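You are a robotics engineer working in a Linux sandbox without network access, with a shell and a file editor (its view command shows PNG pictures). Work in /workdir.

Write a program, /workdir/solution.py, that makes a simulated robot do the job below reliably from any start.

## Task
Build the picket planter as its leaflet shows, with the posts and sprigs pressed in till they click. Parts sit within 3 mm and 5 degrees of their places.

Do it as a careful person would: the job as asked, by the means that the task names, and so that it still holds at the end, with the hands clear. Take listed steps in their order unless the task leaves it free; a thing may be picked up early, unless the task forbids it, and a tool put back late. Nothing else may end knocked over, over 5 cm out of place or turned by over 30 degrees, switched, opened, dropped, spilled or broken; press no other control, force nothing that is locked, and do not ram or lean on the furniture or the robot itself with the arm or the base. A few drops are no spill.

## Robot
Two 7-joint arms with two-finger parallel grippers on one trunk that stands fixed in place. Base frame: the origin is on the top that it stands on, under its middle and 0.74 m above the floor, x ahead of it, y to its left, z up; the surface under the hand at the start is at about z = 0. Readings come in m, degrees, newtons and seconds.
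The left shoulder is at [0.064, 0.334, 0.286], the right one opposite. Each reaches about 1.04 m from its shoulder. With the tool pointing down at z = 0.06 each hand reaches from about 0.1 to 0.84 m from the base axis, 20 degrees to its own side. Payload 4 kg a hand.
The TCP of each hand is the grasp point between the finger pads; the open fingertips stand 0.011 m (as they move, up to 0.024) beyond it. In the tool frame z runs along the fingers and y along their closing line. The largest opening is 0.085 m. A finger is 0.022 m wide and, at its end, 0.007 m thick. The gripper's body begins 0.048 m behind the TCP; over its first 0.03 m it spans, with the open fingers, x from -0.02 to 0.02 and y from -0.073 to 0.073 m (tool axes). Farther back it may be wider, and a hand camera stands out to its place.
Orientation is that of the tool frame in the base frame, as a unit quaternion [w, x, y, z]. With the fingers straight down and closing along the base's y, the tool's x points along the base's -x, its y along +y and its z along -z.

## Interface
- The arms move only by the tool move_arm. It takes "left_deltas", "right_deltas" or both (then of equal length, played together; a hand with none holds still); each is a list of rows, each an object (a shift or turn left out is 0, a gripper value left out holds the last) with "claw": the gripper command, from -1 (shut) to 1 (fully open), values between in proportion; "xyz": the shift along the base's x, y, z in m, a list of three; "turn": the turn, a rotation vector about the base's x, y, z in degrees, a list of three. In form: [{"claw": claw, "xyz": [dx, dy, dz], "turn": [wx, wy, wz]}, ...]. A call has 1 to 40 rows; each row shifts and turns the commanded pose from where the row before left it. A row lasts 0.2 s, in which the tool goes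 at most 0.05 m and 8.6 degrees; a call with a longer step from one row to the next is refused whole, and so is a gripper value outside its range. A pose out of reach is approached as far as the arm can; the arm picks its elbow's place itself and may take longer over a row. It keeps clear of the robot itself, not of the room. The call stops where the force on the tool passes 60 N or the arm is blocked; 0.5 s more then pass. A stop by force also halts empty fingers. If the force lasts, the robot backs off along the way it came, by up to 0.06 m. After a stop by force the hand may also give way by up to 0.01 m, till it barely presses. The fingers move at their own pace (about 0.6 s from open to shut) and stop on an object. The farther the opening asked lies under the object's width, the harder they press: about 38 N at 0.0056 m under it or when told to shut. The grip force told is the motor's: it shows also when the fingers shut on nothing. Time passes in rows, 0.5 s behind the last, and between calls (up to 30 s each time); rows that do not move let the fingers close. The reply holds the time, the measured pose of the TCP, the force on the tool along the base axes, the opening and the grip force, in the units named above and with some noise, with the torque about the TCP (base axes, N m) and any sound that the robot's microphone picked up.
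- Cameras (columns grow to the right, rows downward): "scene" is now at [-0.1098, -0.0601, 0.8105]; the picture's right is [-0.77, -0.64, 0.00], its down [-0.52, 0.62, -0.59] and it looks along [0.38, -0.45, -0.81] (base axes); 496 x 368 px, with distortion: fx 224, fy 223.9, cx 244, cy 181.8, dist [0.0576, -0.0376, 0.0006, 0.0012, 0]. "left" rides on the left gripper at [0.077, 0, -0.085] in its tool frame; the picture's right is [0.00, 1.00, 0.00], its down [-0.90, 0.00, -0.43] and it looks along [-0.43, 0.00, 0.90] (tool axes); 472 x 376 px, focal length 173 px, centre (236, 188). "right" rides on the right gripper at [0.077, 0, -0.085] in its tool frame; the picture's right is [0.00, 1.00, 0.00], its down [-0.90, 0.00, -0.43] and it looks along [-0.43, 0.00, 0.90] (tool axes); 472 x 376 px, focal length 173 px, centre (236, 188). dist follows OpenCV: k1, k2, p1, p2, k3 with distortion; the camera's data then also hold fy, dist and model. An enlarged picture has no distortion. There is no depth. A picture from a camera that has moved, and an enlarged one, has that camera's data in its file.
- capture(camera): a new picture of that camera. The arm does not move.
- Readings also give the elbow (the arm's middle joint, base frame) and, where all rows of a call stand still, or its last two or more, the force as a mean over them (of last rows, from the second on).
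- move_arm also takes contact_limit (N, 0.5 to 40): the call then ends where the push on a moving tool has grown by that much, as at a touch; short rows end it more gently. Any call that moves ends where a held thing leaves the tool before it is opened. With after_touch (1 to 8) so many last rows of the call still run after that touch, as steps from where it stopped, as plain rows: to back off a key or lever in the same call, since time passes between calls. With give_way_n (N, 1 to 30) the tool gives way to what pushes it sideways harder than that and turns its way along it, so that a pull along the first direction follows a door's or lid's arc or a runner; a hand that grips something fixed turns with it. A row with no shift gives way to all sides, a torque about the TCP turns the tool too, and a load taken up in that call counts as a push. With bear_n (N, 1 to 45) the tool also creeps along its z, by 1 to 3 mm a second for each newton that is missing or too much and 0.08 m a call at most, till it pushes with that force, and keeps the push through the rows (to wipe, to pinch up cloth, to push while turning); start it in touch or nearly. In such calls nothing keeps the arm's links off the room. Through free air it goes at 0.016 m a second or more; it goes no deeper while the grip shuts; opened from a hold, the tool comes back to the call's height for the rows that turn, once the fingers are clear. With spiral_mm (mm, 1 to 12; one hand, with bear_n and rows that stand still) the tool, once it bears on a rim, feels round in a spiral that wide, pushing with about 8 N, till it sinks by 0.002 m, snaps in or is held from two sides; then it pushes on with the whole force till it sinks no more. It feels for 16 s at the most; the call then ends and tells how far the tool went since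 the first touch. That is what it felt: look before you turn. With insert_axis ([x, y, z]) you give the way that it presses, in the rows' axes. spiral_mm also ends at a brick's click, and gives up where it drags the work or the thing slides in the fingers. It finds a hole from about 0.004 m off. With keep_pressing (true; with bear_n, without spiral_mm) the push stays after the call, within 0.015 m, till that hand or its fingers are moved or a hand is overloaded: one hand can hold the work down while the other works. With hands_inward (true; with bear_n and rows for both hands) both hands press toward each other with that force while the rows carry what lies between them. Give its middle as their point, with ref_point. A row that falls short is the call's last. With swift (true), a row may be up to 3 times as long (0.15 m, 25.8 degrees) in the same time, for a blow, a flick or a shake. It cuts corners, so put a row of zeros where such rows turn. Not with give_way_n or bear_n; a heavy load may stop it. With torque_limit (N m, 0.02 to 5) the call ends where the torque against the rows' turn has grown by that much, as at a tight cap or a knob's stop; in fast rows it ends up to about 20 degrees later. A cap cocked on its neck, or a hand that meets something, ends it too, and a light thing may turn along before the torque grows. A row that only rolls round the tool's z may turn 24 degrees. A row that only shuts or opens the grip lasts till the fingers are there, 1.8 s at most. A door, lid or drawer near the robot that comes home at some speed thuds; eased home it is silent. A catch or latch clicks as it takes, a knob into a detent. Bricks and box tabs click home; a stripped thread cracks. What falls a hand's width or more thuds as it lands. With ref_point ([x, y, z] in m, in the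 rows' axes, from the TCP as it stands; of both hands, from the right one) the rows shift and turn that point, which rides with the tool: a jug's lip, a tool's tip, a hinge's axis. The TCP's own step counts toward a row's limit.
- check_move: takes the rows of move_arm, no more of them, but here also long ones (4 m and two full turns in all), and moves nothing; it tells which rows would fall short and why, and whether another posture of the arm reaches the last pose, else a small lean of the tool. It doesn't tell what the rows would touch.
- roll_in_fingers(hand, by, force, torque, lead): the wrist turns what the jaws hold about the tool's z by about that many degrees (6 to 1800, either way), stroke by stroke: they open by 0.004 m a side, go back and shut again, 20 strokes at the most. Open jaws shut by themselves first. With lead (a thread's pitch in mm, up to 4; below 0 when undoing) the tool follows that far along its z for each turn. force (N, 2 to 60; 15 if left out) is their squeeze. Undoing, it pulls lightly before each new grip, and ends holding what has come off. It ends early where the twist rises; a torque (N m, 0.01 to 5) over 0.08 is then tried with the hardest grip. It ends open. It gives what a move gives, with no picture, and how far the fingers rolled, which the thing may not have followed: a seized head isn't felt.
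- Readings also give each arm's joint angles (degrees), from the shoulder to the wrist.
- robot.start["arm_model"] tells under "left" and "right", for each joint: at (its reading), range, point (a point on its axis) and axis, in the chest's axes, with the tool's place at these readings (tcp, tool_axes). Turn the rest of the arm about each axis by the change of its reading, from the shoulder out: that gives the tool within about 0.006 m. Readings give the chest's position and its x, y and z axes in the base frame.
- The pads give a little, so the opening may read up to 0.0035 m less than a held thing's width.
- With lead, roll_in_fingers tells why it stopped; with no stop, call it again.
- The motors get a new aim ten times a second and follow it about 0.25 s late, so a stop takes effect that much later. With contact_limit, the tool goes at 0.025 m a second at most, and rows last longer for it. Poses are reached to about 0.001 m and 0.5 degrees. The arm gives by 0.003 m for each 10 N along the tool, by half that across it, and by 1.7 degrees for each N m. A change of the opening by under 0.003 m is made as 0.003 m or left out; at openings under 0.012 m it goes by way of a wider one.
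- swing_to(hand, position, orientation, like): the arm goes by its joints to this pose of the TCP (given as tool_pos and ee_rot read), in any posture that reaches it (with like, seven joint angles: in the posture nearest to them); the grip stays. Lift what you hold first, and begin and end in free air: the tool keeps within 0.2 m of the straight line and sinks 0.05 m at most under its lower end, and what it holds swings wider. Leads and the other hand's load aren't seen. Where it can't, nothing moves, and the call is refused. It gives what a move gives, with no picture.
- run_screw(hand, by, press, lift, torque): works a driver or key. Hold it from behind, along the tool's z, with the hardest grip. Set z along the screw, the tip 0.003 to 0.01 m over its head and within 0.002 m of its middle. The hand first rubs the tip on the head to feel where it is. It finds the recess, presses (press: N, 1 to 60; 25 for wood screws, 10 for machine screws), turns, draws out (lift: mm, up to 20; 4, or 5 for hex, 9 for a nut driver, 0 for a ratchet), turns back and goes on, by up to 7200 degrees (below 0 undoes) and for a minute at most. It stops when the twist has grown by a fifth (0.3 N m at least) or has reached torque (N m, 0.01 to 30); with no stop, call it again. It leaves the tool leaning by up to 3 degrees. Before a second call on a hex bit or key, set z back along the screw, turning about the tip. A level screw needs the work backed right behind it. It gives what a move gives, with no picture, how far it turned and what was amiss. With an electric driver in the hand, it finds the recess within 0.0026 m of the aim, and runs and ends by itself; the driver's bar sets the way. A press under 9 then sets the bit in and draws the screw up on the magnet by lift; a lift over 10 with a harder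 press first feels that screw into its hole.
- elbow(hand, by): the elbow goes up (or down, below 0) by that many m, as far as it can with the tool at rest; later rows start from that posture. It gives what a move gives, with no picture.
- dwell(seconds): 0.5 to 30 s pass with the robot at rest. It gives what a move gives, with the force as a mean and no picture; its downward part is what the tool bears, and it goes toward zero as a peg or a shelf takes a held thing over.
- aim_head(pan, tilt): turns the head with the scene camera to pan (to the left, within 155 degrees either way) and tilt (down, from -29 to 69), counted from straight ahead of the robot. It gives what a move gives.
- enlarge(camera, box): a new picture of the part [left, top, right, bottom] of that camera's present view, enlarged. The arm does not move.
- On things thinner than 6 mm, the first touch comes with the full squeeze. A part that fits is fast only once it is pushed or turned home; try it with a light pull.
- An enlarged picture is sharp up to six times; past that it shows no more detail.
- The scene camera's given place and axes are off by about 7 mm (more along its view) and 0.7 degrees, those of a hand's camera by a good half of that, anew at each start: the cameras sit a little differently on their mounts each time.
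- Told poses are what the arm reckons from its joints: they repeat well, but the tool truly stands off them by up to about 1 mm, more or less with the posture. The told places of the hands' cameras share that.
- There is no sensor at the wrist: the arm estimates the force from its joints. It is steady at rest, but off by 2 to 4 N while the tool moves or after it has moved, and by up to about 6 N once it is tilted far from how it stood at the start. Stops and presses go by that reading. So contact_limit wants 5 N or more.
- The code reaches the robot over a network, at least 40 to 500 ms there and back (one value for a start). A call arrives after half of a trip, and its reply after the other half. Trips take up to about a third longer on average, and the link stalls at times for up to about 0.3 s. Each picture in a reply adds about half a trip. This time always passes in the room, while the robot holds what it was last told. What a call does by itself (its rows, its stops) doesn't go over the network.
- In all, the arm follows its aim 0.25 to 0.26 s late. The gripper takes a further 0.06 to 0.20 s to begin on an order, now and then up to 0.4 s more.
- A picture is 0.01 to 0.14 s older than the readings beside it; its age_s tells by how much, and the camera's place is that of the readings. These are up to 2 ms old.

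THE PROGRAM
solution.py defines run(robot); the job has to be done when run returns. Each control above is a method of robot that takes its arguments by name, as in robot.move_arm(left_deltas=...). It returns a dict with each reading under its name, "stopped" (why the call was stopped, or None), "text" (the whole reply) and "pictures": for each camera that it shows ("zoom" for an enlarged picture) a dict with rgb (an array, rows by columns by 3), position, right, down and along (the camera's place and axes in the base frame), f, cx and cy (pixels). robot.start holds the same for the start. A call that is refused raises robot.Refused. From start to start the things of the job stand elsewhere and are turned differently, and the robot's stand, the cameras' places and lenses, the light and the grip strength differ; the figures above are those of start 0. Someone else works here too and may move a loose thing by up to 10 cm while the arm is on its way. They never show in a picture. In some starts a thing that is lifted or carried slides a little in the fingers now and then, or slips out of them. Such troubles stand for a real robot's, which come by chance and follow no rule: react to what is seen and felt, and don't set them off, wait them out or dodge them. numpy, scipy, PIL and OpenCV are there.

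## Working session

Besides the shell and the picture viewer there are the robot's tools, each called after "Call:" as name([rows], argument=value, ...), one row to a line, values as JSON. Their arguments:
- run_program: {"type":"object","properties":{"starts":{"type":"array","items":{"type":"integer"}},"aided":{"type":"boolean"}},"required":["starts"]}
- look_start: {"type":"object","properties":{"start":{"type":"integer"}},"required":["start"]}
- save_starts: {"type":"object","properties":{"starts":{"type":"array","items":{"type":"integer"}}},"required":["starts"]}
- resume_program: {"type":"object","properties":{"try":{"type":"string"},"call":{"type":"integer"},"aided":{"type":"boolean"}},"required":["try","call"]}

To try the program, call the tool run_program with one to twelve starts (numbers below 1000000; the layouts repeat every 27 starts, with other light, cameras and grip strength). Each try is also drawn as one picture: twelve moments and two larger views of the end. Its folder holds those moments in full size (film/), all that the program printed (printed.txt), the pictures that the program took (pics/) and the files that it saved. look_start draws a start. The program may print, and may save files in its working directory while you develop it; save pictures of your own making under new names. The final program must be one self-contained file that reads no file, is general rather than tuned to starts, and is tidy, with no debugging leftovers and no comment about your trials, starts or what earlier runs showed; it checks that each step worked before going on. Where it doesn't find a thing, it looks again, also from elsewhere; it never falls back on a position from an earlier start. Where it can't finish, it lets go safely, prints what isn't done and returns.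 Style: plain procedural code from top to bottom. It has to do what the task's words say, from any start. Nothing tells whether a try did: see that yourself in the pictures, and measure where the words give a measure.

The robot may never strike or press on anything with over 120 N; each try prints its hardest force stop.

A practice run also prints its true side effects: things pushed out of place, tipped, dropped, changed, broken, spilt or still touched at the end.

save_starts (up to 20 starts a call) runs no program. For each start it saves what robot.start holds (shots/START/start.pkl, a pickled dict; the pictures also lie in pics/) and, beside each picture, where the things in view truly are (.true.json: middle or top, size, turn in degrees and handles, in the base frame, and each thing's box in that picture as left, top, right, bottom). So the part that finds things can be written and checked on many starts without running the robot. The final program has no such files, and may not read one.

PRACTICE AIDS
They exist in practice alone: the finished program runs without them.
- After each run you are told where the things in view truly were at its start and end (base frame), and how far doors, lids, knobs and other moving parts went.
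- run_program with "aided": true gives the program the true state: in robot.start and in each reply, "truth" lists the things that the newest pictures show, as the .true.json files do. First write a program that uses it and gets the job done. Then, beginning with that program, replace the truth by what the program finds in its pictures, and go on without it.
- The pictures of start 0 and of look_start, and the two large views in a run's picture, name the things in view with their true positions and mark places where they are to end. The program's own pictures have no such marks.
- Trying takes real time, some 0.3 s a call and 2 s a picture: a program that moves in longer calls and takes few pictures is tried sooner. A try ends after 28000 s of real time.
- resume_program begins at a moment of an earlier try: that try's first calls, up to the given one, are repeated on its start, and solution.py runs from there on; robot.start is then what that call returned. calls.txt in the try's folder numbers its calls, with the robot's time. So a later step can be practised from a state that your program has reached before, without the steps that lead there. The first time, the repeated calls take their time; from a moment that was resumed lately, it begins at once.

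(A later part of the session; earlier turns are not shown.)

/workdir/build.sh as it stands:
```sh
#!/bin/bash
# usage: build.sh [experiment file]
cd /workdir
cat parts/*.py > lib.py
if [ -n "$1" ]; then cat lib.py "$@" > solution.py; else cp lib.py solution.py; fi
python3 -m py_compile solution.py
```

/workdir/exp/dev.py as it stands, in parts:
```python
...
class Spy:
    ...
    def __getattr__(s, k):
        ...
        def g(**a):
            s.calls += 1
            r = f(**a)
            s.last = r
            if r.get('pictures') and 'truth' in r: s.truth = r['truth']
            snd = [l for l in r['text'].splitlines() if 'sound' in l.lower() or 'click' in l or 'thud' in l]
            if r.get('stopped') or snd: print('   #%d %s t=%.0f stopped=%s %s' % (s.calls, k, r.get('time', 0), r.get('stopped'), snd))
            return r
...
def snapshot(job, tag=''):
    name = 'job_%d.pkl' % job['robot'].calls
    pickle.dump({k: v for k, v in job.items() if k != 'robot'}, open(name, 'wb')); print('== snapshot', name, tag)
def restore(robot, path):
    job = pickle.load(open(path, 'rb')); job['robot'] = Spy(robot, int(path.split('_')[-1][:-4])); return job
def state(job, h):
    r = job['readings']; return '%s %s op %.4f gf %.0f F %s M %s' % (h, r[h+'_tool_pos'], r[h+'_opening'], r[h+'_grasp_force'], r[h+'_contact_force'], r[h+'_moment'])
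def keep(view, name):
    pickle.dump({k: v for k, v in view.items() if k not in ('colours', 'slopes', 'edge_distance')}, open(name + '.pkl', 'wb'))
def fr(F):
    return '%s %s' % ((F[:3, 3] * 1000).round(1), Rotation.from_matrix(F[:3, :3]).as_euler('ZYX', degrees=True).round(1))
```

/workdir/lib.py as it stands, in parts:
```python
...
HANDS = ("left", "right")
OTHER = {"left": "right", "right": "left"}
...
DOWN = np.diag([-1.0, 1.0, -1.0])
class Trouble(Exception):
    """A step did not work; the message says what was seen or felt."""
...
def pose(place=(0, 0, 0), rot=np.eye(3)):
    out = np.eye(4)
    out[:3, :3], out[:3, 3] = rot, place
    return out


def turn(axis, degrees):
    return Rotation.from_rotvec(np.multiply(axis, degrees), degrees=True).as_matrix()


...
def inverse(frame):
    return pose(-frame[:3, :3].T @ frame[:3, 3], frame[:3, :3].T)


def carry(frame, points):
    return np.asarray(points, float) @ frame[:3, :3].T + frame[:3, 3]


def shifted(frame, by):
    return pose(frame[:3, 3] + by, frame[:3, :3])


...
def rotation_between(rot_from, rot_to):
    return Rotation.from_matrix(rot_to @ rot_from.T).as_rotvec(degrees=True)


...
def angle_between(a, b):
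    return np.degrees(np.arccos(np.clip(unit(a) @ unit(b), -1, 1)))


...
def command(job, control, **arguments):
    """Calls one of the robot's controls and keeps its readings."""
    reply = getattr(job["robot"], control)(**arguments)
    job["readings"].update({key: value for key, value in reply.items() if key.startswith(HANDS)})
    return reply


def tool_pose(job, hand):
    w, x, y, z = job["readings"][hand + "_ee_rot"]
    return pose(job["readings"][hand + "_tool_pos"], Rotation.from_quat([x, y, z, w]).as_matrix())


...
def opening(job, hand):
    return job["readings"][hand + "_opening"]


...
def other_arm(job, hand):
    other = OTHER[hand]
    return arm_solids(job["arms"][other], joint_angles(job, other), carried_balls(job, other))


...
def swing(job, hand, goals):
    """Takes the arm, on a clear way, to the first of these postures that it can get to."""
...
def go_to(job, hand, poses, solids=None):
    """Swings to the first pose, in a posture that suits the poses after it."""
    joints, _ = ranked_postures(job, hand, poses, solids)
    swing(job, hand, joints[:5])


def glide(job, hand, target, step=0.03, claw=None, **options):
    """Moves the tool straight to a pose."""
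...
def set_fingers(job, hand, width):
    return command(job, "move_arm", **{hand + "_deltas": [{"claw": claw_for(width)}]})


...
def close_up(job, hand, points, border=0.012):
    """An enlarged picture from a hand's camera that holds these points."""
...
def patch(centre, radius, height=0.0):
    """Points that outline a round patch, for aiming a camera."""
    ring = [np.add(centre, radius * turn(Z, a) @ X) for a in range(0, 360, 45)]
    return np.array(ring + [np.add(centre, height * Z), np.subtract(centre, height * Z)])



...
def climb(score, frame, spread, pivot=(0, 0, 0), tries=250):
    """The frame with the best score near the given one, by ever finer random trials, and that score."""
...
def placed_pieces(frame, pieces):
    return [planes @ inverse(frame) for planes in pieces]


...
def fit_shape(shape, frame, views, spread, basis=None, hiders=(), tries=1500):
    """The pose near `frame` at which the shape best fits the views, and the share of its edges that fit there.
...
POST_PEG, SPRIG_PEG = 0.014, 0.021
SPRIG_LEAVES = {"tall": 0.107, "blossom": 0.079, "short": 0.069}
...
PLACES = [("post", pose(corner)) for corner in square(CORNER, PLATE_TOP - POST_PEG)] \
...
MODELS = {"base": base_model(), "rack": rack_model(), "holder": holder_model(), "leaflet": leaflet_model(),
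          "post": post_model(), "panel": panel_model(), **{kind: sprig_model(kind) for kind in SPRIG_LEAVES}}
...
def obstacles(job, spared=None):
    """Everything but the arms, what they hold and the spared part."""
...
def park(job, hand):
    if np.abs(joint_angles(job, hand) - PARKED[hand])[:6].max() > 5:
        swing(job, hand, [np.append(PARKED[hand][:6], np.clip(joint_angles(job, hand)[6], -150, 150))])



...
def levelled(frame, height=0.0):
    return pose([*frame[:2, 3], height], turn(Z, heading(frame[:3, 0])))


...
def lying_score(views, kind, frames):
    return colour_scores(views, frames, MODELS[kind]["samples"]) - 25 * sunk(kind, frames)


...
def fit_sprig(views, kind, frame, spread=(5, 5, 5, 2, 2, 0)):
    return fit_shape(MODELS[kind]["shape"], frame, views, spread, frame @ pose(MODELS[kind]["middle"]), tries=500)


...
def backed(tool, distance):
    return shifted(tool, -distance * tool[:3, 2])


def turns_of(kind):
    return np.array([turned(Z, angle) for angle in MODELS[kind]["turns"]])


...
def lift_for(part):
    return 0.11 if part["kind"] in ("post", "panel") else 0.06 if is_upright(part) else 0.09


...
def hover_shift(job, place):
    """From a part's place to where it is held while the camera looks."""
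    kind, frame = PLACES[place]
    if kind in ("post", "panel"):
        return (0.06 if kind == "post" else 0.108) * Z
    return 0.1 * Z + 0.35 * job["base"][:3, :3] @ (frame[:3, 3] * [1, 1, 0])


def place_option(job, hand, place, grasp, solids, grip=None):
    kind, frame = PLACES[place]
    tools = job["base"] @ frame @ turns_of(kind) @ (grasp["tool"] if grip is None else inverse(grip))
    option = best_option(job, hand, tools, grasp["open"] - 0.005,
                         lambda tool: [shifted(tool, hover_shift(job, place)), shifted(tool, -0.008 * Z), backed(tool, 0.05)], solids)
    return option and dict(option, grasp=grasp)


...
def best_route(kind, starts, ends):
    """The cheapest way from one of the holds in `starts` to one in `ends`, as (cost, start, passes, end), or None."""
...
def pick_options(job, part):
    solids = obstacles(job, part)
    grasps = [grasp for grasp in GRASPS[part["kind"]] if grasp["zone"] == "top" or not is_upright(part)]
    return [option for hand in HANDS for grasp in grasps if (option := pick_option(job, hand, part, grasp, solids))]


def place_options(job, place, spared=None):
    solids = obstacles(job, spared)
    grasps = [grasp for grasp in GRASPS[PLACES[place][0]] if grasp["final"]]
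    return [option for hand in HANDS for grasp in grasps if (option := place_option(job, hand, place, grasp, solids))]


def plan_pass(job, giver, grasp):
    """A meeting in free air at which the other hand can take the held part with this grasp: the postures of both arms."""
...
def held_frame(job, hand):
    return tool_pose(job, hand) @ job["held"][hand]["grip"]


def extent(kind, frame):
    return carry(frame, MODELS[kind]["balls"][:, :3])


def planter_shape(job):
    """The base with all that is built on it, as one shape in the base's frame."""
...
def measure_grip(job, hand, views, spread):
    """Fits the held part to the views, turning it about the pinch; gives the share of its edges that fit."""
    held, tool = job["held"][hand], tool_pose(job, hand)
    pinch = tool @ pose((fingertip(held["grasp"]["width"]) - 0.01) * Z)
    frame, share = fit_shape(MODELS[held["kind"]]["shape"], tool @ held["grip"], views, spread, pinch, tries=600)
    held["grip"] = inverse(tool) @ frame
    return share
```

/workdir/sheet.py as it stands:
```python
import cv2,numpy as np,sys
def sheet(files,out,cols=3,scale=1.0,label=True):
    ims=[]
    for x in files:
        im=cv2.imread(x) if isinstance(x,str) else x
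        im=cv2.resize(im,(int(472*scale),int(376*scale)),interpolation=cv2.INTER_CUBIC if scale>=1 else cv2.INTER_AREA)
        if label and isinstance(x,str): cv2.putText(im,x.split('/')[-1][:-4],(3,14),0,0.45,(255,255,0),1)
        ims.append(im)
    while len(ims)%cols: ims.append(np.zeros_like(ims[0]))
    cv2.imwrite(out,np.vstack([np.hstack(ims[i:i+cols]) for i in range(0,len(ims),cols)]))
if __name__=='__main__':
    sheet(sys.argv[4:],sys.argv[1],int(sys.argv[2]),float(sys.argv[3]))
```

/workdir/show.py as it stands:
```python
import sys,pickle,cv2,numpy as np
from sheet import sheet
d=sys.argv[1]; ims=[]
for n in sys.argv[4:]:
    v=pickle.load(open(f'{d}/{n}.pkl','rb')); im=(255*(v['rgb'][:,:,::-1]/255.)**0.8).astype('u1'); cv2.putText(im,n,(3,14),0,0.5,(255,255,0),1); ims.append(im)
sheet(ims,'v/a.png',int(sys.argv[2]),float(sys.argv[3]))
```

```bash
cd /workdir && cat > parts/72_take.py <<'EOF'


# ---------------------------------------------------------------- picking up and passing over

def refit(part, views, reach=10):
    """Fits a loose part to new views near where it was; gives the share of its edges that fit."""
    kind, frame = part["kind"], part["frame"]
    if kind in SPRIG_LEAVES:
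        spread = (reach, reach, reach * 0.6, reach * 0.6, reach * 0.6, 0)
        frame, _ = climb(lambda tried: lying_score(views, kind, tried), frame, spread, MODELS[kind]["middle"])
        part["frame"], share = fit_sprig(views, kind, frame, (4, 4, 4, 2.5, 2.5, 0))
    else:
        spread = (reach, reach, 1.5, 1.5, 1.5, reach * 0.6)
        part["frame"], share = fit_shape(MODELS[kind]["shape"], frame, views, spread, pose(carry(frame, MODELS[kind]["middle"])))
    return share


def reach_in(job, hand, tool):
    """Brings the open fingers round a part, gently."""
    glide(job, hand, backed(tool, 0.03))
    glide(job, hand, tool, 0.002, contact_limit=7)
    if np.linalg.norm(tool_pose(job, hand)[:3, 3] - tool[:3, 3]) > 0.004:
        glide(job, hand, backed(tool, 0.07))
        raise Trouble("the fingers met something on their way to the part")


def take_hold(job, hand, kind, frame, grasp):
    set_fingers(job, hand, 0)
    if abs(opening(job, hand) - grasp["width"]) > 0.002 + 0.25 * grasp["width"]:
        set_fingers(job, hand, grasp["open"])
        glide(job, hand, backed(job["aim"][hand], 0.07))
        raise Trouble(f"the fingers did not shut on the {kind}")
    job["held"][hand] = {"kind": kind, "grasp": grasp, "grip": inverse(tool_pose(job, hand)) @ frame}


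def check_grip(job, hand):
    """Looks at how the part sits in the fingers."""
    kind = job["held"][hand]["kind"]
    view = close_up(job, hand, extent(kind, held_frame(job, hand)), 0.03)
    return measure_grip(job, hand, [view], (5, 3, 5, 5, 8, 5))


def pick_up(job, part, option):
    hand, grasp, kind = option["hand"], option["grasp"], part["kind"]
    park(job, OTHER[hand])
    set_fingers(job, hand, grasp["open"])
    go_to(job, hand, option["way"], obstacles(job, part) + other_arm(job, hand))
    hold = inverse(part["frame"]) @ option["tool"]
    share = refit(part, [close_up(job, hand, extent(kind, part["frame"]), 0.035)])
    if share < 0.35:
        raise Trouble(f"the {kind} is not where it was")
    tool = part["frame"] @ hold
    reach_in(job, hand, tool)
    take_hold(job, hand, kind, part["frame"], grasp)
    job["loose"] = [other for other in job["loose"] if other is not part]
    glide(job, hand, shifted(tool, 0.02 * Z), 0.005)
    glide(job, hand, shifted(tool, lift_for(part) * Z))
    check_grip(job, hand)


def pass_over(job, giver, grasp):
    """The other hand takes the held part over, with this grasp."""
    taker, held = OTHER[giver], job["held"][giver]
    joints, hold = plan_pass(job, giver, grasp)
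    park(job, taker)
    swing(job, giver, [joints])
    before = held_frame(job, giver)
    set_fingers(job, taker, grasp["open"])
    go_to(job, taker, [backed(before @ hold, 0.07), before @ hold])
    views = [close_up(job, hand, extent(held["kind"], before), 0.03) for hand in HANDS]
    if measure_grip(job, giver, views, (5, 3, 5, 5, 8, 5)) < 0.3:
        raise Trouble(f"the {held['kind']} is not as it was in the fingers")
    frame = held_frame(job, giver)
    reach_in(job, taker, frame @ hold)
    take_hold(job, taker, held["kind"], frame, grasp)
    job["held"][giver] = None
    set_fingers(job, giver, held["grasp"]["open"])
    glide(job, giver, backed(job["aim"][giver], 0.07), 0.015)
    check_grip(job, taker)
    park(job, giver)
EOF
cat > parts/74_set.py <<'EOF'


# ---------------------------------------------------------------- setting parts in

ENTRY = {"post": POST_PEG, "panel": 0.084, **dict.fromkeys(SPRIG_LEAVES, SPRIG_PEG)}


def aim_part(job, hand, place):
    """Sees the held part and the planter in one picture; gives the tool pose at which the part is home."""
    kind, frame = PLACES[place]
    scene = np.vstack([extent(kind, held_frame(job, hand)), patch(carry(job["base"], frame[:3, 3] * [0.6, 0.6, 0] + 0.04 * Z), 0.07)])
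    view = close_up(job, hand, scene)
    share = measure_grip(job, hand, [view], (3, 2, 3, 2, 3, 2))
    hiders = placed_pieces(held_frame(job, hand), MODELS[kind]["shape"]["pieces"])
    base, base_share = fit_shape(planter_shape(job), job["base"], [view], (3, 3, 1, 0.2, 0.2, 1), hiders=hiders, tries=300)
    if min(share, base_share) < 0.3:
        raise Trouble("the part or the planter is not where it was")
    job["base"] = levelled(base)
    tools = base @ frame @ turns_of(kind) @ inverse(job["held"][hand]["grip"])
    return min(tools, key=lambda tool: np.linalg.norm(rotation_between(tool[:3, :3], tool_pose(job, hand)[:3, :3])))


def press(job, hand):
    """Pushes the held part straight down, harder step by step; tells whether it clicked."""
    along = tool_pose(job, hand)[:3, 2]
    step = -0.001 * (Z + along * along[2])
    idle, height = job["readings"][hand + "_contact_force"][2], tool_pose(job, hand)[2, 3]
    for _ in range(9):
        reply = glide(job, hand, shifted(job["aim"][hand], step), 0.001)
        if "snap" in reply.get("heard", ""):
            return True
        if reply["stopped"] or tool_pose(job, hand)[2, 3] < height - 0.005:
            break
    return False


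def set_in(job, hand, place):
    held, kind = job["held"][hand], PLACES[place][0]
    option = place_option(job, hand, place, held["grasp"], obstacles(job), held["grip"])
    park(job, OTHER[hand])
    go_to(job, hand, option["way"])
    home = aim_part(job, hand, place)
    glide(job, hand, shifted(home, max(hover_shift(job, place)[2], ENTRY[kind] + 0.006) * Z), 0.015)
    glide(job, hand, shifted(home, (ENTRY[kind] + 0.006) * Z), 0.01, contact_limit=8)
    home = aim_part(job, hand, place)
    glide(job, hand, shifted(home, (ENTRY[kind] + 0.003) * Z))
    glide(job, hand, shifted(home, -0.003 * Z), 0.001, contact_limit=7)
    left = tool_pose(job, hand)[2, 3] - home[2, 3]
    print("left", round(left * 1000, 1), state(job, hand))
    if left > 0.005:
        glide(job, hand, shifted(home, (ENTRY[kind] + 0.006) * Z), 0.01)
        raise Trouble(f"the {kind} did not go in")
    if kind != "panel":
        print("click", press(job, hand), state(job, hand))
    glide(job, hand, tool_pose(job, hand))
    set_fingers(job, hand, held["grasp"]["open"] - 0.004)
    job["held"][hand] = None
    job["built"].append(place)
    glide(job, hand, backed(job["aim"][hand], 0.06), 0.015)
EOF
python3 - <<'EOF'
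s=open('/workdir/exp/dev.py').read()
s=s.replace("""snd = [l for l in r['text'].splitlines() if 'sound' in l.lower() or 'click' in l or 'thud' in l]""","snd = r.get('heard')")
s+='''
JOB = {}
def truth_of(kind, F):
    c = carry(F, [0, 0, {'tall': .0985, 'short': .0795, 'blossom': .0825, 'post': .0525, 'panel': .049}[kind]])
    T = [t for t in JOB['job']['robot'].truth if kind in t['name']]
    if not T: return ''
    t = min(T, key=lambda t: np.linalg.norm(c - t['centre']))
    return 'err %s tilt %s/%.0f' % ((1000 * (c - t['centre'])).round(1), t['tilt'], angle_between(F[:3, 2], Z))
def trace():
    g = globals()
    def wrap(name, after):
        f = g[name]
        def w(*a, **k):
            t = time.time(); r = f(*a, **k); after(r, time.time() - t, *a, **k); return r
        g[name] = w
    def a_close(v, dt, job, hand, *a, **k):
        JOB['job'] = job; keep(v, 'v%d' % job['robot'].calls)
    wrap('close_up', a_close)
    wrap('refit', lambda r, dt, part, views, *a, **k: print('  refit #%d' % JOB['job']['robot'].calls, part['kind'], fr(part['frame']), 'share %.2f' % r, truth_of(part['kind'], part['frame'])))
    mg = g['measure_grip']
    def measure(job, hand, views, spread):
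        g0 = job['held'][hand]['grip']; r = mg(job, hand, views, spread); h = job['held'][hand]
        print('  grip #%d' % job['robot'].calls, fr(inverse(g0) @ h['grip']), 'share %.2f op %.4f' % (r, opening(job, hand)), truth_of(h['kind'], held_frame(job, hand)))
        return r
    g['measure_grip'] = measure
    wrap('aim_part', lambda r, dt, job, hand, place: print('  aim', fr(job['base']), 'to go', ((r - tool_pose(job, hand))[:3, 3] * 1000).round(1), rotation_between(tool_pose(job, hand)[:3, :3], r[:3, :3]).round(1)))
def lean_of(g): return int(round(np.degrees(np.arctan2(-g['tool'][0,2],-g['tool'][2,2]))))
def opt(o): return '%s%s%d'%(o['hand'][0].upper(),o['grasp']['zone'][0],lean_of(o['grasp']))
'''
open('/workdir/exp/dev.py','w').write(s)
EOF
cat > exp/e10.py <<'EOF'
def step(job, place):
    kind = PLACES[place][0]; t = time.time()
    ends = place_options(job, place)
    routes = [(best_route(kind, pick_options(job, p), ends), p) for p in job['loose'] if p['kind'] == kind]
    (cost, start, passes, end), part = min([r for r in routes if r[0]], key=lambda r: r[0][0])
    print('PLACE', place, kind, opt(start), [opt(p) for p in passes], '%.1f' % cost, 'plan %.0fs' % (time.time() - t))
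    pick_up(job, part, start); hand = start['hand']
    for p in passes:
        snapshot(job); pass_over(job, hand, p['grasp']); hand = p['hand']
    snapshot(job)
    set_in(job, hand, place); snapshot(job, 'done %d %.0fs' % (place, time.time() - t))
def run(robot):
    trace()
    job = restore(robot, '/workdir/runs/015_start0/job_30.pkl')
    for place in range(15): step(job, place)
EOF
./build.sh exp/dev.py exp/e10.py
```

```text
(no output)
```

Call:
resume_program(try="015_start0", call=30, aided=true)

```text
start 0: the program crashed; ended at 622 s after 289 calls; force stops 0; side effects: pp sprig2 is still touched; picture: runs/019_start0/film.png
truly, at the start (base frame, m): planter base middle [0.22, -0.368, 0.026], turned -88.0 degrees; fence panel middle [0.177, -0.16, 0.053], turned -92.0 degrees; fence panel middle [0.227, -0.162, 0.053], turned -92.0 degrees; fence panel middle [0.277, -0.163, 0.053], turned -92.0 degrees; fence panel middle [0.327, -0.165, 0.053], turned -92.0 degrees; corner post middle [0.124, -0.095, 0.058], turned -92.0 degrees; corner post middle [0.122, -0.137, 0.058], turned -92.0 degrees; corner post middle [0.121, -0.179, 0.058], turned -92.0 degrees; corner post middle [0.12, -0.221, 0.058], turned -92.0 degrees; tall mandarin sprig middle [0.426, -0.255, 0.017], turned 169.0 degrees; blossom sprig middle [0.24, -0.643, 0.018], turned 85.0 degrees; blossom sprig middle [0.035, -0.521, 0.018], turned -148.0 degrees; short mandarin sprig middle [0.373, -0.368, 0.025], turned -14.0 degrees; short mandarin sprig middle [0.374, -0.663, 0.025], turned 57.0 degrees; short mandarin sprig middle [0.458, -0.57, 0.025], turned -17.0 degrees; short mandarin sprig middle [0.465, -0.361, 0.025], turned -48.0 degrees
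truly, at the end (base frame, m): planter base middle [0.22, -0.368, 0.026], turned -88.0 degrees; fence panel middle [0.218, -0.295, 0.068], turned -178.0 degrees; fence panel middle [0.292, -0.366, 0.068], turned -88.0 degrees; fence panel middle [0.221, -0.44, 0.068], turned -178.0 degrees; fence panel middle [0.148, -0.369, 0.068], turned -88.0 degrees; corner post middle [0.294, -0.438, 0.057], turned -178.0 degrees; corner post middle [0.146, -0.298, 0.057], turned 92.0 degrees; corner post middle [0.29, -0.294, 0.057], turned -88.0 degrees; corner post middle [0.15, -0.442, 0.057], turned 92.0 degrees; tall mandarin sprig middle [0.22, -0.368, 0.129], turned 110.0 degrees; blossom sprig middle [0.24, -0.643, 0.018], turned 85.0 degrees; blossom sprig middle [0.216, -0.311, 0.143], turned 48.0 degrees; short mandarin sprig middle [0.373, -0.368, 0.025], turned -14.0 degrees; short mandarin sprig middle [0.374, -0.663, 0.025], turned 57.0 degrees; short mandarin sprig middle [0.458, -0.57, 0.025], turned -17.0 degrees; short mandarin sprig middle [0.465, -0.361, 0.025], turned -48.0 degrees
32 op 0.0040 err [ 0.6 -0.7  2.6] tilt 38/38
  grip #253 [ 4.8  3.4 -1.5] [ 0.1 -2.4  1.9] share 0.34 op 0.0228 err [-0.2 -0.4  1.1] tilt 37/36
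== snapshot job_255.pkl 
  grip #258 [-2.8  0.3  0.1] [0.1 1.3 0.5] share 0.70 op 0.0288 err [-0.7 -0.1  0.3] tilt 1/1
  aim [ 219.3 -367.8    0. ] [91.5  0.   0. ] to go [ -0.4   3.9 -97.9] [-1.4 -0.3 -0.1]
  grip #261 [0.3 1.  0.4] [0.  0.1 0.1] share 0.74 op 0.0300 err [-0.4  0.3  1.1] tilt 0/0
  aim [ 219.7 -367.8    0. ] [91.4  0.   0. ] to go [ -0.3   0.5 -27.5] [-0.2  0.1 -0.1]
   #263 move_arm t=516 stopped=stopped in row 28 (right hand): the force on the tool changed by as much as was asked; the commanded pose now lies on the row's line, as far along as the tool got None
left -0.6 right [0.224, -0.3661, 0.2326] op 0.0300 gf 38 F [1.1, 0.0, 1.1] M [0.23, 0.21, 0.1]
   #265 move_arm t=518 stopped=None snap
click True right [0.224, -0.3661, 0.2312] op 0.0300 gf 38 F [-1.9, 0.1, 9.5] M [0.14, 0.16, 0.04]
== snapshot job_268.pkl done 8 106s
PLACE 9 blossom Lt-24 [] 0.9 plan 4s
  refit #295 blossom [  72.7 -596.6    4.2] [109.2  82.1  -8.1] share 0.61 err [ 0.2 -3.  -2.6] tilt 82/82
  grip #301 [-2.4 -1.2  0.9] [-0.2  1.5 -1.4] share 0.33 op 0.0208 err [-2.1 -2.8 -3.9] tilt 83/84
== snapshot job_301.pkl 
  grip #316 [-1.6 -4.4 -1.1] [ 0.   0.2 -0.9] share 0.47 op 0.0208 err [ 2.7 -2.7 -1.7] tilt 2/1
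  aim [ 219.8 -367.8    0. ] [91.6  0.   0. ] to go [  3.4 -20.  -98.1] [-0.  -0.9  0.1]
  grip #319 [-1.9  1.5 -0.3] [0.  0.5 0.6] share 0.26 op 0.0208 err [ 3.  -1.6 -1.9] tilt 1/1
Traceback (most recent call last):
  File "solution.py", line 1831, in run
    for place in range(15): step(job, place)
                            ~~~~^^^^^^^^^^^^
  File "solution.py", line 1827, in step
    set_in(job, hand, place); snapshot(job, 'done %d %.0fs' % (place, time.time() - t))
    ~~~~~~^^^^^^^^^^^^^^^^^^
  File "solution.py", line 1744, in set_in
    home = aim_part(job, hand, place)
  File "solution.py", line 1802, in w
    t = time.time(); r = f(*a, **k); after(r, time.time() - t, *a, **k); return r
                         ~^^^^^^^^^
  File "solution.py", line 1716, in aim_part
    raise Trouble("the part or the planter is not where it was")
<run_path>.Trouble: the part or the planter is not where it was
```

```bash
cd /workdir && sed -e 's/stopped=stopped in row \([0-9]*\) (\([a-z]*\) hand): the force on the tool changed by as much as was asked.*got/contact row \1/' runs/019_start0/printed.txt | grep -v "snapshot job_[0-9]*.pkl $" | head -120 | cut -c1-150 | awk 'NR<=24 || (NR>=49 && NR<=70) || NR>=90'; ls runs/019_start0 | grep "^v" | sort -V | tail -14 | tr '\n' ' '
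```

```text
PLACE 0 post Rt-10 [] 0.3 plan 3s
  refit #36 post [123.2 -95.7   6.3] [-1.7  0.1 -0.6] share 0.85 err [-0.7 -0.1  0.8] tilt 0/1
  grip #42 [-0.3  0.6 -0.2] [ 0.8 -0.2  0.2] share 0.77 op 0.0180 err [-0.1 -0.   0.3] tilt 0/0
  grip #45 [ 0.5 -0.5  0.3] [-0.3 -0.1 -0.2] share 0.80 op 0.0180 err [-0.4 -0.   1.1] tilt 0/0
  aim [ 219.3 -367.9    0. ] [91.7  0.   0. ] to go [  0.7   1.2 -59.3] [ 0.1 -0.1  0.5]
  grip #48 [-0.  -0.2 -0.1] [0.3 0.  0.1] share 0.82 op 0.0180 err [-0.1 -0.7  1.4] tilt 0/0
  aim [ 219.6 -367.9    0. ] [91.7  0.   0. ] to go [  0.8  -0.1 -19.5] [ 0.1 -0.  -0.3]
   #50 move_arm t=100 contact row 20 None
left 0.9 right [0.2951, -0.4371, 0.099] op 0.0180 gf 38 F [1.1, -0.7, 2.2] M [0.1, 0.26, 0.18]
   #54 move_arm t=104 stopped=None snap
click True right [0.2953, -0.4375, 0.0979] op 0.0180 gf 38 F [0.0, 1.7, 18.9] M [0.02, 0.31, 0.19]
== snapshot job_57.pkl done 0 65s
PLACE 1 post Lt-10 [] 0.3 plan 3s
  refit #62 post [ 121.4 -180.3    6. ] [-1.8  0.  -0.5] share 0.67 err [ 0.4 -0.9  0.5] tilt 0/0
  grip #68 [ 0.2 -0.4 -0.5] [-0.3  0.5  0.2] share 0.78 op 0.0180 err [ 1.2 -0.4  0.4] tilt 0/1
  grip #71 [-0.   0.7  0.8] [ 0.3 -0.1  0.2] share 0.78 op 0.0180 err [ 1.1 -0.2  0.7] tilt 0/0
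  aim [ 220.3 -368.     0. ] [91.6  0.   0. ] to go [  1.2  -0.6 -59.8] [-0.2  0.  -0.4]
  grip #74 [-0.1 -0.  -0.4] [-0.2 -0.1 -0. ] share 0.75 op 0.0180 err [ 0.5 -0.9  1.3] tilt 0/0
  aim [ 220.1 -368.1    0. ] [91.6  0.   0. ] to go [  0.6  -0.  -19.5] [-0.2  0.   0.3]
left 0.6 left [0.2894, -0.2936, 0.0982] op 0.0180 gf 38 F [0.2, -1.1, 5.3] M [0.35, 0.16, -0.17]
   #81 move_arm t=150 stopped=None snap
click True left [0.29, -0.2935, 0.0968] op 0.0180 gf 38 F [-1.9, 7.8, 18.0] M [0.15, 0.08, 0.04]
== snapshot job_84.pkl done 1 68s
PLACE 2 post Lt-30 [] 1.3 plan 2s
  refit #147 panel [ 326.4 -165.5    4.3] [87.9 -0.1  0. ] share 0.73 err [-0.6 -0.6  0.3] tilt 0/0
  grip #153 [-0.3  0.7  0.3] [-0.  -0.1 -0.3] share 0.73 op 0.0080 err [-0.3 -0.9  0.7] tilt 0/0
  grip #156 [0.1 0.4 0.1] [ 0.1 -0.1  0.1] share 0.66 op 0.0080 err [-0.4 -1.6  0.7] tilt 0/0
  aim [ 219.4 -368.3    0. ] [91.6  0.   0. ] to go [   0.7    0.4 -108.2] [-0.2 -0.1 -0.1]
  grip #159 [-0.6 -0.1  0.2] [0.1 0.1 0.2] share 0.67 op 0.0080 err [-0.4 -1.3  0.6] tilt 0/0
  aim [ 219.7 -368.7    0. ] [91.6  0.   0. ] to go [ -0.1  -0.4 -90.1] [ 0.2 -0.  -0.2]
   #161 move_arm t=307 contact row 40 None
left 1.3 right [0.1486, -0.3967, 0.0929] op 0.0080 gf 38 F [1.9, 0.7, 1.8] M [-0.09, 0.3, 0.27]
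== snapshot job_164.pkl done 4 63s
PLACE 5 panel Rt-10 [] 0.9 plan 2s
  refit #169 panel [ 276.2 -162.4    4.4] [87.9 -0.  -0.1] share 0.56 err [0.1 0.6 0.4] tilt 0/0
  grip #175 [0.7 0.3 0.7] [ 0.  -0.1  0. ] share 0.72 op 0.0080 err [-0.3  1.4  1.4] tilt 0/0
  grip #180 [-0.9 -0.1 -3.9] [-0.3  0.2  0.1] share 0.76 op 0.0080 err [0.8 0.8 1.6] tilt 0/0
  aim [ 219.4 -367.6    0. ] [91.5  0.   0. ] to go [   0.4    1.6 -103.7] [-0.1 -0.3 -0. ]
  grip #183 [ 0.1 -0.1 -0.7] [ 0.2 -0.2  0.1] share 0.75 op 0.0080 err [0.7 0.3 0.6] tilt 0/0
  aim [ 219.6 -367.9    0. ] [91.6  0.   0. ] to go [ -0.2  -0.2 -88.9] [-0.2 -0.2 -0.2]
   #185 move_arm t=354 contact row 40 None
left 1.3 right [0.2249, -0.4403, 0.0973] op 0.0080 gf 38 F [0.4, -0.4, 1.2] M [0.03, 0.07, 0.02]
== snapshot job_188.pkl done 5 65s
PLACE 6 panel Lt-10 [] 0.7 plan 2s
  refit #194 panel [ 226.9 -161.8    4.4] [87.8  0.   0.2] share 0.71 err [ 1.1 -0.8  0.4] tilt 0/0
  grip #200 [ 0.2 -0.6  0.5] [-0.1 -0.   0.6] share 0.68 op 0.0080 err [ 0.9 -0.4  1.3] tilt 0/1
  grip #247 [ 5.7 -5.4 -1.8] [-0.4 -1.6 -2. ] share 0.32 op 0.0040 err [ 0.6 -0.7  2.6] tilt 38/38
  grip #253 [ 4.8  3.4 -1.5] [ 0.1 -2.4  1.9] share 0.34 op 0.0228 err [-0.2 -0.4  1.1] tilt 37/36
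  grip #258 [-2.8  0.3  0.1] [0.1 1.3 0.5] share 0.70 op 0.0288 err [-0.7 -0.1  0.3] tilt 1/1
  aim [ 219.3 -367.8    0. ] [91.5  0.   0. ] to go [ -0.4   3.9 -97.9] [-1.4 -0.3 -0.1]
  grip #261 [0.3 1.  0.4] [0.  0.1 0.1] share 0.74 op 0.0300 err [-0.4  0.3  1.1] tilt 0/0
  aim [ 219.7 -367.8    0. ] [91.4  0.   0. ] to go [ -0.3   0.5 -27.5] [-0.2  0.1 -0.1]
   #263 move_arm t=516 contact row 28 None
left -0.6 right [0.224, -0.3661, 0.2326] op 0.0300 gf 38 F [1.1, 0.0, 1.1] M [0.23, 0.21, 0.1]
   #265 move_arm t=518 stopped=None snap
click True right [0.224, -0.3661, 0.2312] op 0.0300 gf 38 F [-1.9, 0.1, 9.5] M [0.14, 0.16, 0.04]
== snapshot job_268.pkl done 8 106s
PLACE 9 blossom Lt-24 [] 0.9 plan 4s
  refit #295 blossom [  72.7 -596.6    4.2] [109.2  82.1  -8.1] share 0.61 err [ 0.2 -3.  -2.6] tilt 82/82
  grip #301 [-2.4 -1.2  0.9] [-0.2  1.5 -1.4] share 0.33 op 0.0208 err [-2.1 -2.8 -3.9] tilt 83/84
  grip #316 [-1.6 -4.4 -1.1] [ 0.   0.2 -0.9] share 0.47 op 0.0208 err [ 2.7 -2.7 -1.7] tilt 2/1
  aim [ 219.8 -367.8    0. ] [91.6  0.   0. ] to go [  3.4 -20.  -98.1] [-0.  -0.9  0.1]
  grip #319 [-1.9  1.5 -0.3] [0.  0.5 0.6] share 0.26 op 0.0208 err [ 3.  -1.6 -1.9] tilt 1/1
Traceback (most recent call last):
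  File "solution.py", line 1831, in run
    for place in range(15): step(job, place)
                            ~~~~^^^^^^^^^^^^
  File "solution.py", line 1827, in step
    set_in(job, hand, place); snapshot(job, 'done %d %.0fs' % (place, time.time() - t))
    ~~~~~~^^^^^^^^^^^^^^^^^^
  File "solution.py", line 1744, in set_in
    home = aim_part(job, hand, place)
  File "solution.py", line 1802, in w
v221.pkl v224.pkl v227.pkl v236.pkl v242.pkl v246.pkl v247.pkl v253.pkl v258.pkl v261.pkl v295.pkl v301.pkl v316.pkl v319.pkl 
```

```bash
cd /workdir && grep -A8 "^PLACE 8" runs/019_start0/printed.txt | cut -c1-150; python3 show.py runs/019_start0 4 0.95 v153 v159 v236 v242 v246 v247 v253 v258 v261 v295 v301 v316
```

```text
PLACE 8 tall Ll-75 ['Rt0'] 1.9 plan 2s
  refit #236 tall [ 385.1 -341.    17.4] [63.9 87.1 -1.2] share 0.64 err [0.5 3.2 5.4] tilt 82/87
  grip #242 [ 6.   3.  -0.9] [ 0.2 -3.3 -0.2] share 0.42 op 0.0044 err [-1.1  2.4  4.8] tilt 82/84
== snapshot job_242.pkl 
  grip #247 [ 5.7 -5.4 -1.8] [-0.4 -1.6 -2. ] share 0.32 op 0.0040 err [ 0.6 -0.7  2.6] tilt 38/38
  grip #253 [ 4.8  3.4 -1.5] [ 0.1 -2.4  1.9] share 0.34 op 0.0228 err [-0.2 -0.4  1.1] tilt 37/36
== snapshot job_255.pkl 
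  grip #258 [-2.8  0.3  0.1] [0.1 1.3 0.5] share 0.70 op 0.0288 err [-0.7 -0.1  0.3] tilt 1/1
  aim [ 219.3 -367.8    0. ] [91.5  0.   0. ] to go [ -0.4   3.9 -97.9] [-1.4 -0.3 -0.1]
```

View /workdir/v/a.png

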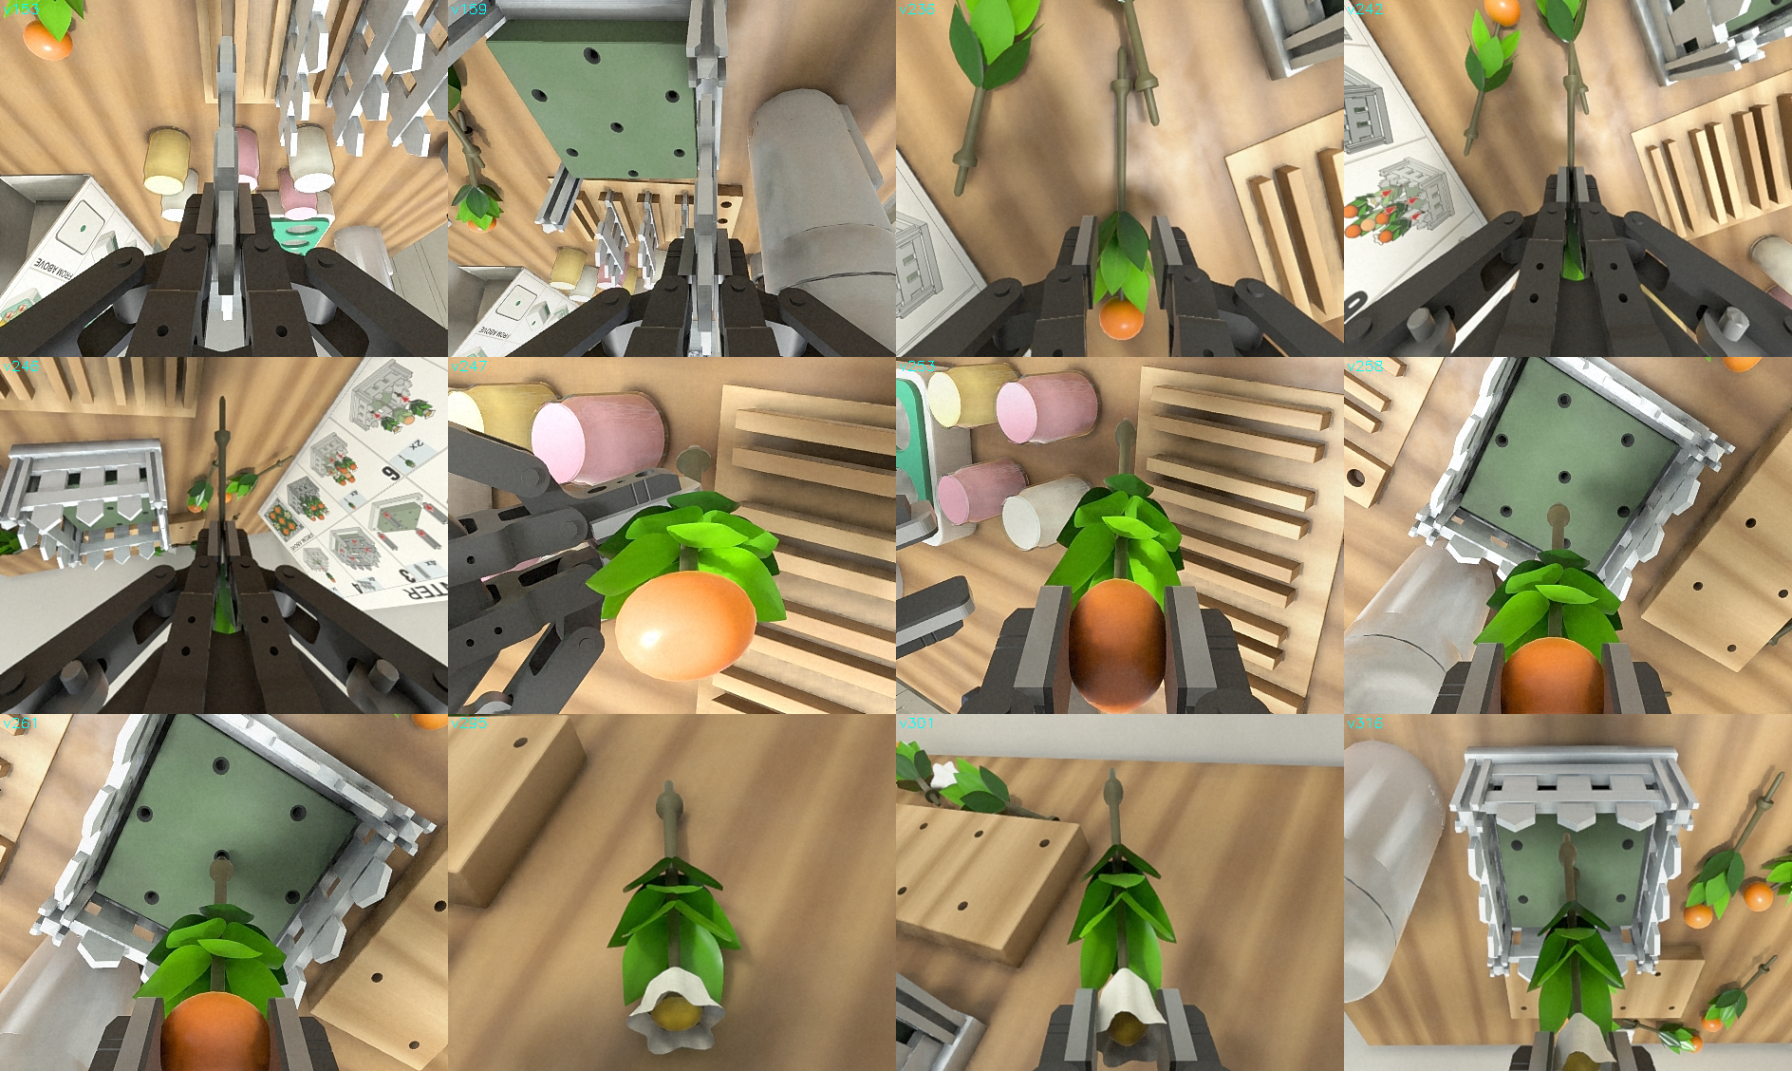

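```bash
cd /workdir && cat > exp/e11.py <<'EOF'
def run(robot):
    trace()
    job = restore(robot, '/workdir/runs/019_start0/job_301.pkl'); hand = 'left'; place = 9
    held, kind = job["held"][hand], PLACES[place][0]
    option = place_option(job, hand, place, held["grasp"], obstacles(job), held["grip"])
    go_to(job, hand, option["way"])
    home = aim_part(job, hand, place)
    T = [t for t in job['robot'].truth if 'sprig' in t['name']]; print(T[:3])
    glide(job, hand, shifted(home, 0.027 * Z), 0.01, contact_limit=8)
    close_up(job, hand, extent(kind, held_frame(job, hand)))
    t = min([t for t in job['robot'].truth if 'blossom' in t['name']], key=lambda t: abs(t['tilt']))
    err = carry(held_frame(job, hand), [0, 0, .0825]) - t['centre']; print('err', err)
    home = shifted(home, 1.9 * err * [1, 1, 0])
    glide(job, hand, shifted(home, 0.025 * Z))
    glide(job, hand, shifted(home, -0.005 * Z), 0.001, contact_limit=7)
    print('left', tool_pose(job, hand)[2, 3] - home[2, 3], state(job, hand), press(job, hand), state(job, hand))
    glide(job, hand, tool_pose(job, hand)); set_fingers(job, hand, 0.045)
    job['held'][hand] = None; job['built'].append(place); glide(job, hand, backed(job['aim'][hand], 0.06)); snapshot(job)
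    for place, hs in ((9, (0.168, 0.165, 0.162, 0.158, 0.154, 0.15, 0.146, 0.142, 0.136, 0.13)), (8, (0.195, 0.19, 0.183, 0.176))):
        F = job['base'] @ PLACES[place][1]
        rot = job['base'][:3, :3] @ DOWN
        rot = min((rot, turn(Z, 180) @ rot), key=lambda r: np.linalg.norm(rotation_between(r, tool_pose(job, hand)[:3, :3])))
        tool_at = lambda h: pose(carry(F, (h + 0.023) * Z), rot)
        glide(job, hand, pose([*tool_pose(job, hand)[:2, 3], 0.3], tool_pose(job, hand)[:3, :3]))
        glide(job, hand, pose([*F[:2, 3], 0.3], rot)); set_fingers(job, hand, 0.045)
        for h in hs:
            r = glide(job, hand, tool_at(h), 0.004, contact_limit=7); set_fingers(job, hand, 0); o = [opening(job, hand)]
            for s in (1, 3, 6): command(job, 'dwell', seconds=s); o.append(opening(job, hand))
            print(place, 'tips at', h, o, state(job, hand)); set_fingers(job, hand, 0.045)
            if r['stopped']: break
    glide(job, hand, shifted(job['aim'][hand], 0.08 * Z))
EOF
./build.sh exp/dev.py exp/e11.py
```

```text
(no output)
```

Call:
resume_program(try="019_start0", call=301, aided=true)

```text
start 0: the program ran to its end; ended at 856 s after 122 calls; force stops 0; side effects: none; picture: runs/020_start0/film.png
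truly, at the start (base frame, m): planter base middle [0.22, -0.368, 0.026], turned -88.0 degrees; fence panel middle [0.177, -0.16, 0.053], turned -92.0 degrees; fence panel middle [0.227, -0.162, 0.053], turned -92.0 degrees; fence panel middle [0.277, -0.163, 0.053], turned -92.0 degrees; fence panel middle [0.327, -0.165, 0.053], turned -92.0 degrees; corner post middle [0.124, -0.095, 0.058], turned -92.0 degrees; corner post middle [0.122, -0.137, 0.058], turned -92.0 degrees; corner post middle [0.121, -0.179, 0.058], turned -92.0 degrees; corner post middle [0.12, -0.221, 0.058], turned -92.0 degrees; tall mandarin sprig middle [0.426, -0.255, 0.017], turned 169.0 degrees; blossom sprig middle [0.24, -0.643, 0.018], turned 85.0 degrees; blossom sprig middle [0.035, -0.521, 0.018], turned -148.0 degrees; short mandarin sprig middle [0.373, -0.368, 0.025], turned -14.0 degrees; short mandarin sprig middle [0.374, -0.663, 0.025], turned 57.0 degrees; short mandarin sprig middle [0.458, -0.57, 0.025], turned -17.0 degrees; short mandarin sprig middle [0.465, -0.361, 0.025], turned -48.0 degrees
truly, at the end (base frame, m): planter base middle [0.22, -0.369, 0.026], turned -88.0 degrees; fence panel middle [0.218, -0.297, 0.068], turned -178.0 degrees; fence panel middle [0.292, -0.367, 0.068], turned -88.0 degrees; fence panel middle [0.231, -0.441, 0.122], turned -178.0 degrees; fence panel middle [0.15, -0.364, 0.126], turned -88.0 degrees; corner post middle [0.294, -0.438, 0.057], turned -178.0 degrees; corner post middle [0.145, -0.299, 0.057], turned 92.0 degrees; corner post middle [0.289, -0.294, 0.057], turned -88.0 degrees; corner post middle [0.149, -0.445, 0.058], turned 92.0 degrees; tall mandarin sprig middle [0.22, -0.369, 0.129], turned 106.0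 degrees; blossom sprig middle [0.24, -0.643, 0.018], turned 85.0 degrees; blossom sprig middle [0.192, -0.273, 0.077], turned -77.0 degrees; short mandarin sprig middle [0.373, -0.368, 0.025], turned -14.0 degrees; short mandarin sprig middle [0.374, -0.663, 0.025], turned 57.0 degrees; short mandarin sprig middle [0.458, -0.57, 0.025], turned -17.0 degrees; short mandarin sprig middle [0.465, -0.361, 0.025], turned -48.0 degrees
', 'centre': [0.24, -0.643, 0.018], 'size': [0.052, 0.052, 0.165], 'yaw': 85.0, 'tilt': 82, 'foot_top_z': [-0.029, 0.065]}, {'name': 'blossom sprig', 'centre': [0.213, -0.292, 0.213], 'size': [0.052, 0.052, 0.165], 'yaw': 51.0, 'tilt': 2, 'foot_top_z': [0.13, 0.297]}]
err [ 0.0037 -0.0021 -0.0013]
   #320 move_arm t=616 stopped=stopped in row 11 (left hand): the force on the tool changed by as much as was asked; the commanded pose now lies on the row's line, as far along as the tool got None
left 0.019276955870393436 left [0.2234, -0.3141, 0.224] op 0.0204 gf 38 F [-0.2, -0.8, -2.3] M [-0.27, -0.19, 0.19] False left [0.2234, -0.3189, 0.2237] op 0.0204 gf 38 F [0.1, 0.8, 17.0] M [-0.21, -0.32, 0.06]
== snapshot job_332.pkl 
9 tips at 0.168 [0.0, 0.0, 0.0, 0.0] left [0.2179, -0.3145, 0.2223] op 0.0000 gf 28 F [-0.1, -1.2, -0.4] M [0.0, -0.19, 0.1]
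9 tips at 0.165 [0.0, 0.0, 0.0, 0.0] left [0.2176, -0.3147, 0.2198] op 0.0000 gf 30 F [-0.5, -1.0, -0.3] M [-0.02, -0.19, 0.17]
9 tips at 0.162 [0.0, 0.0, 0.0, 0.0] left [0.2183, -0.314, 0.2161] op 0.0000 gf 30 F [-0.5, -1.3, -0.4] M [-0.08, -0.23, 0.1]
9 tips at 0.158 [0.0, 0.0, 0.0, 0.0] left [0.2182, -0.3142, 0.2127] op 0.0000 gf 29 F [0.0, -1.1, -0.5] M [0.12, -0.22, 0.1]
9 tips at 0.154 [0.0, 0.0, 0.0, 0.0] left [0.2178, -0.3142, 0.2082] op 0.0000 gf 29 F [0.6, -1.1, -1.0] M [-0.01, -0.04, 0.2]
9 tips at 0.15 [0.0, 0.0, 0.0, 0.0] left [0.2181, -0.3144, 0.2047] op 0.0000 gf 30 F [-0.4, -0.6, -1.4] M [-0.18, -0.28, 0.21]
9 tips at 0.146 [0.0, 0.0, 0.0, 0.0] left [0.2179, -0.3144, 0.2006] op 0.0000 gf 29 F [-0.3, -0.3, -1.3] M [-0.21, -0.2, 0.07]
9 tips at 0.142 [0.0, 0.0, 0.0, 0.0] left [0.2178, -0.3144, 0.1963] op 0.0000 gf 27 F [0.3, -0.8, -1.3] M [-0.09, -0.25, 0.21]
9 tips at 0.136 [0.0, 0.0, 0.0, 0.0] left [0.2182, -0.3141, 0.1904] op 0.0000 gf 28 F [-1.1, 0.2, -1.0] M [-0.12, -0.41, 0.22]
9 tips at 0.13 [0.0, 0.0, 0.0, 0.0] left [0.2176, -0.3143, 0.1841] op 0.0000 gf 31 F [-1.7, 0.8, -0.2] M [-0.21, -0.41, 0.09]
8 tips at 0.195 [0.0, 0.0, 0.0, 0.0] left [0.217, -0.313, 0.249] op 0.0000 gf 29 F [-0.5, 1.0, -2.9] M [-0.22, -0.44, 0.06]
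8 tips at 0.19 [0.0, 0.0, 0.0, 0.0] left [0.2168, -0.3133, 0.2442] op 0.0000 gf 30 F [-0.4, 1.3, -3.0] M [-0.39, -0.18, 0.12]
8 tips at 0.183 [0.0, 0.0, 0.0, 0.0] left [0.2166, -0.3128, 0.2383] op 0.0000 gf 30 F [-0.7, 0.4, -3.8] M [-0.27, -0.3, 0.11]
8 tips at 0.176 [0.0, 0.0, 0.0, 0.0] left [0.2165, -0.3134, 0.2309] op 0.0000 gf 30 F [-1.1, 0.5, -2.9] M [-0.06, -0.25, 0.05]
```

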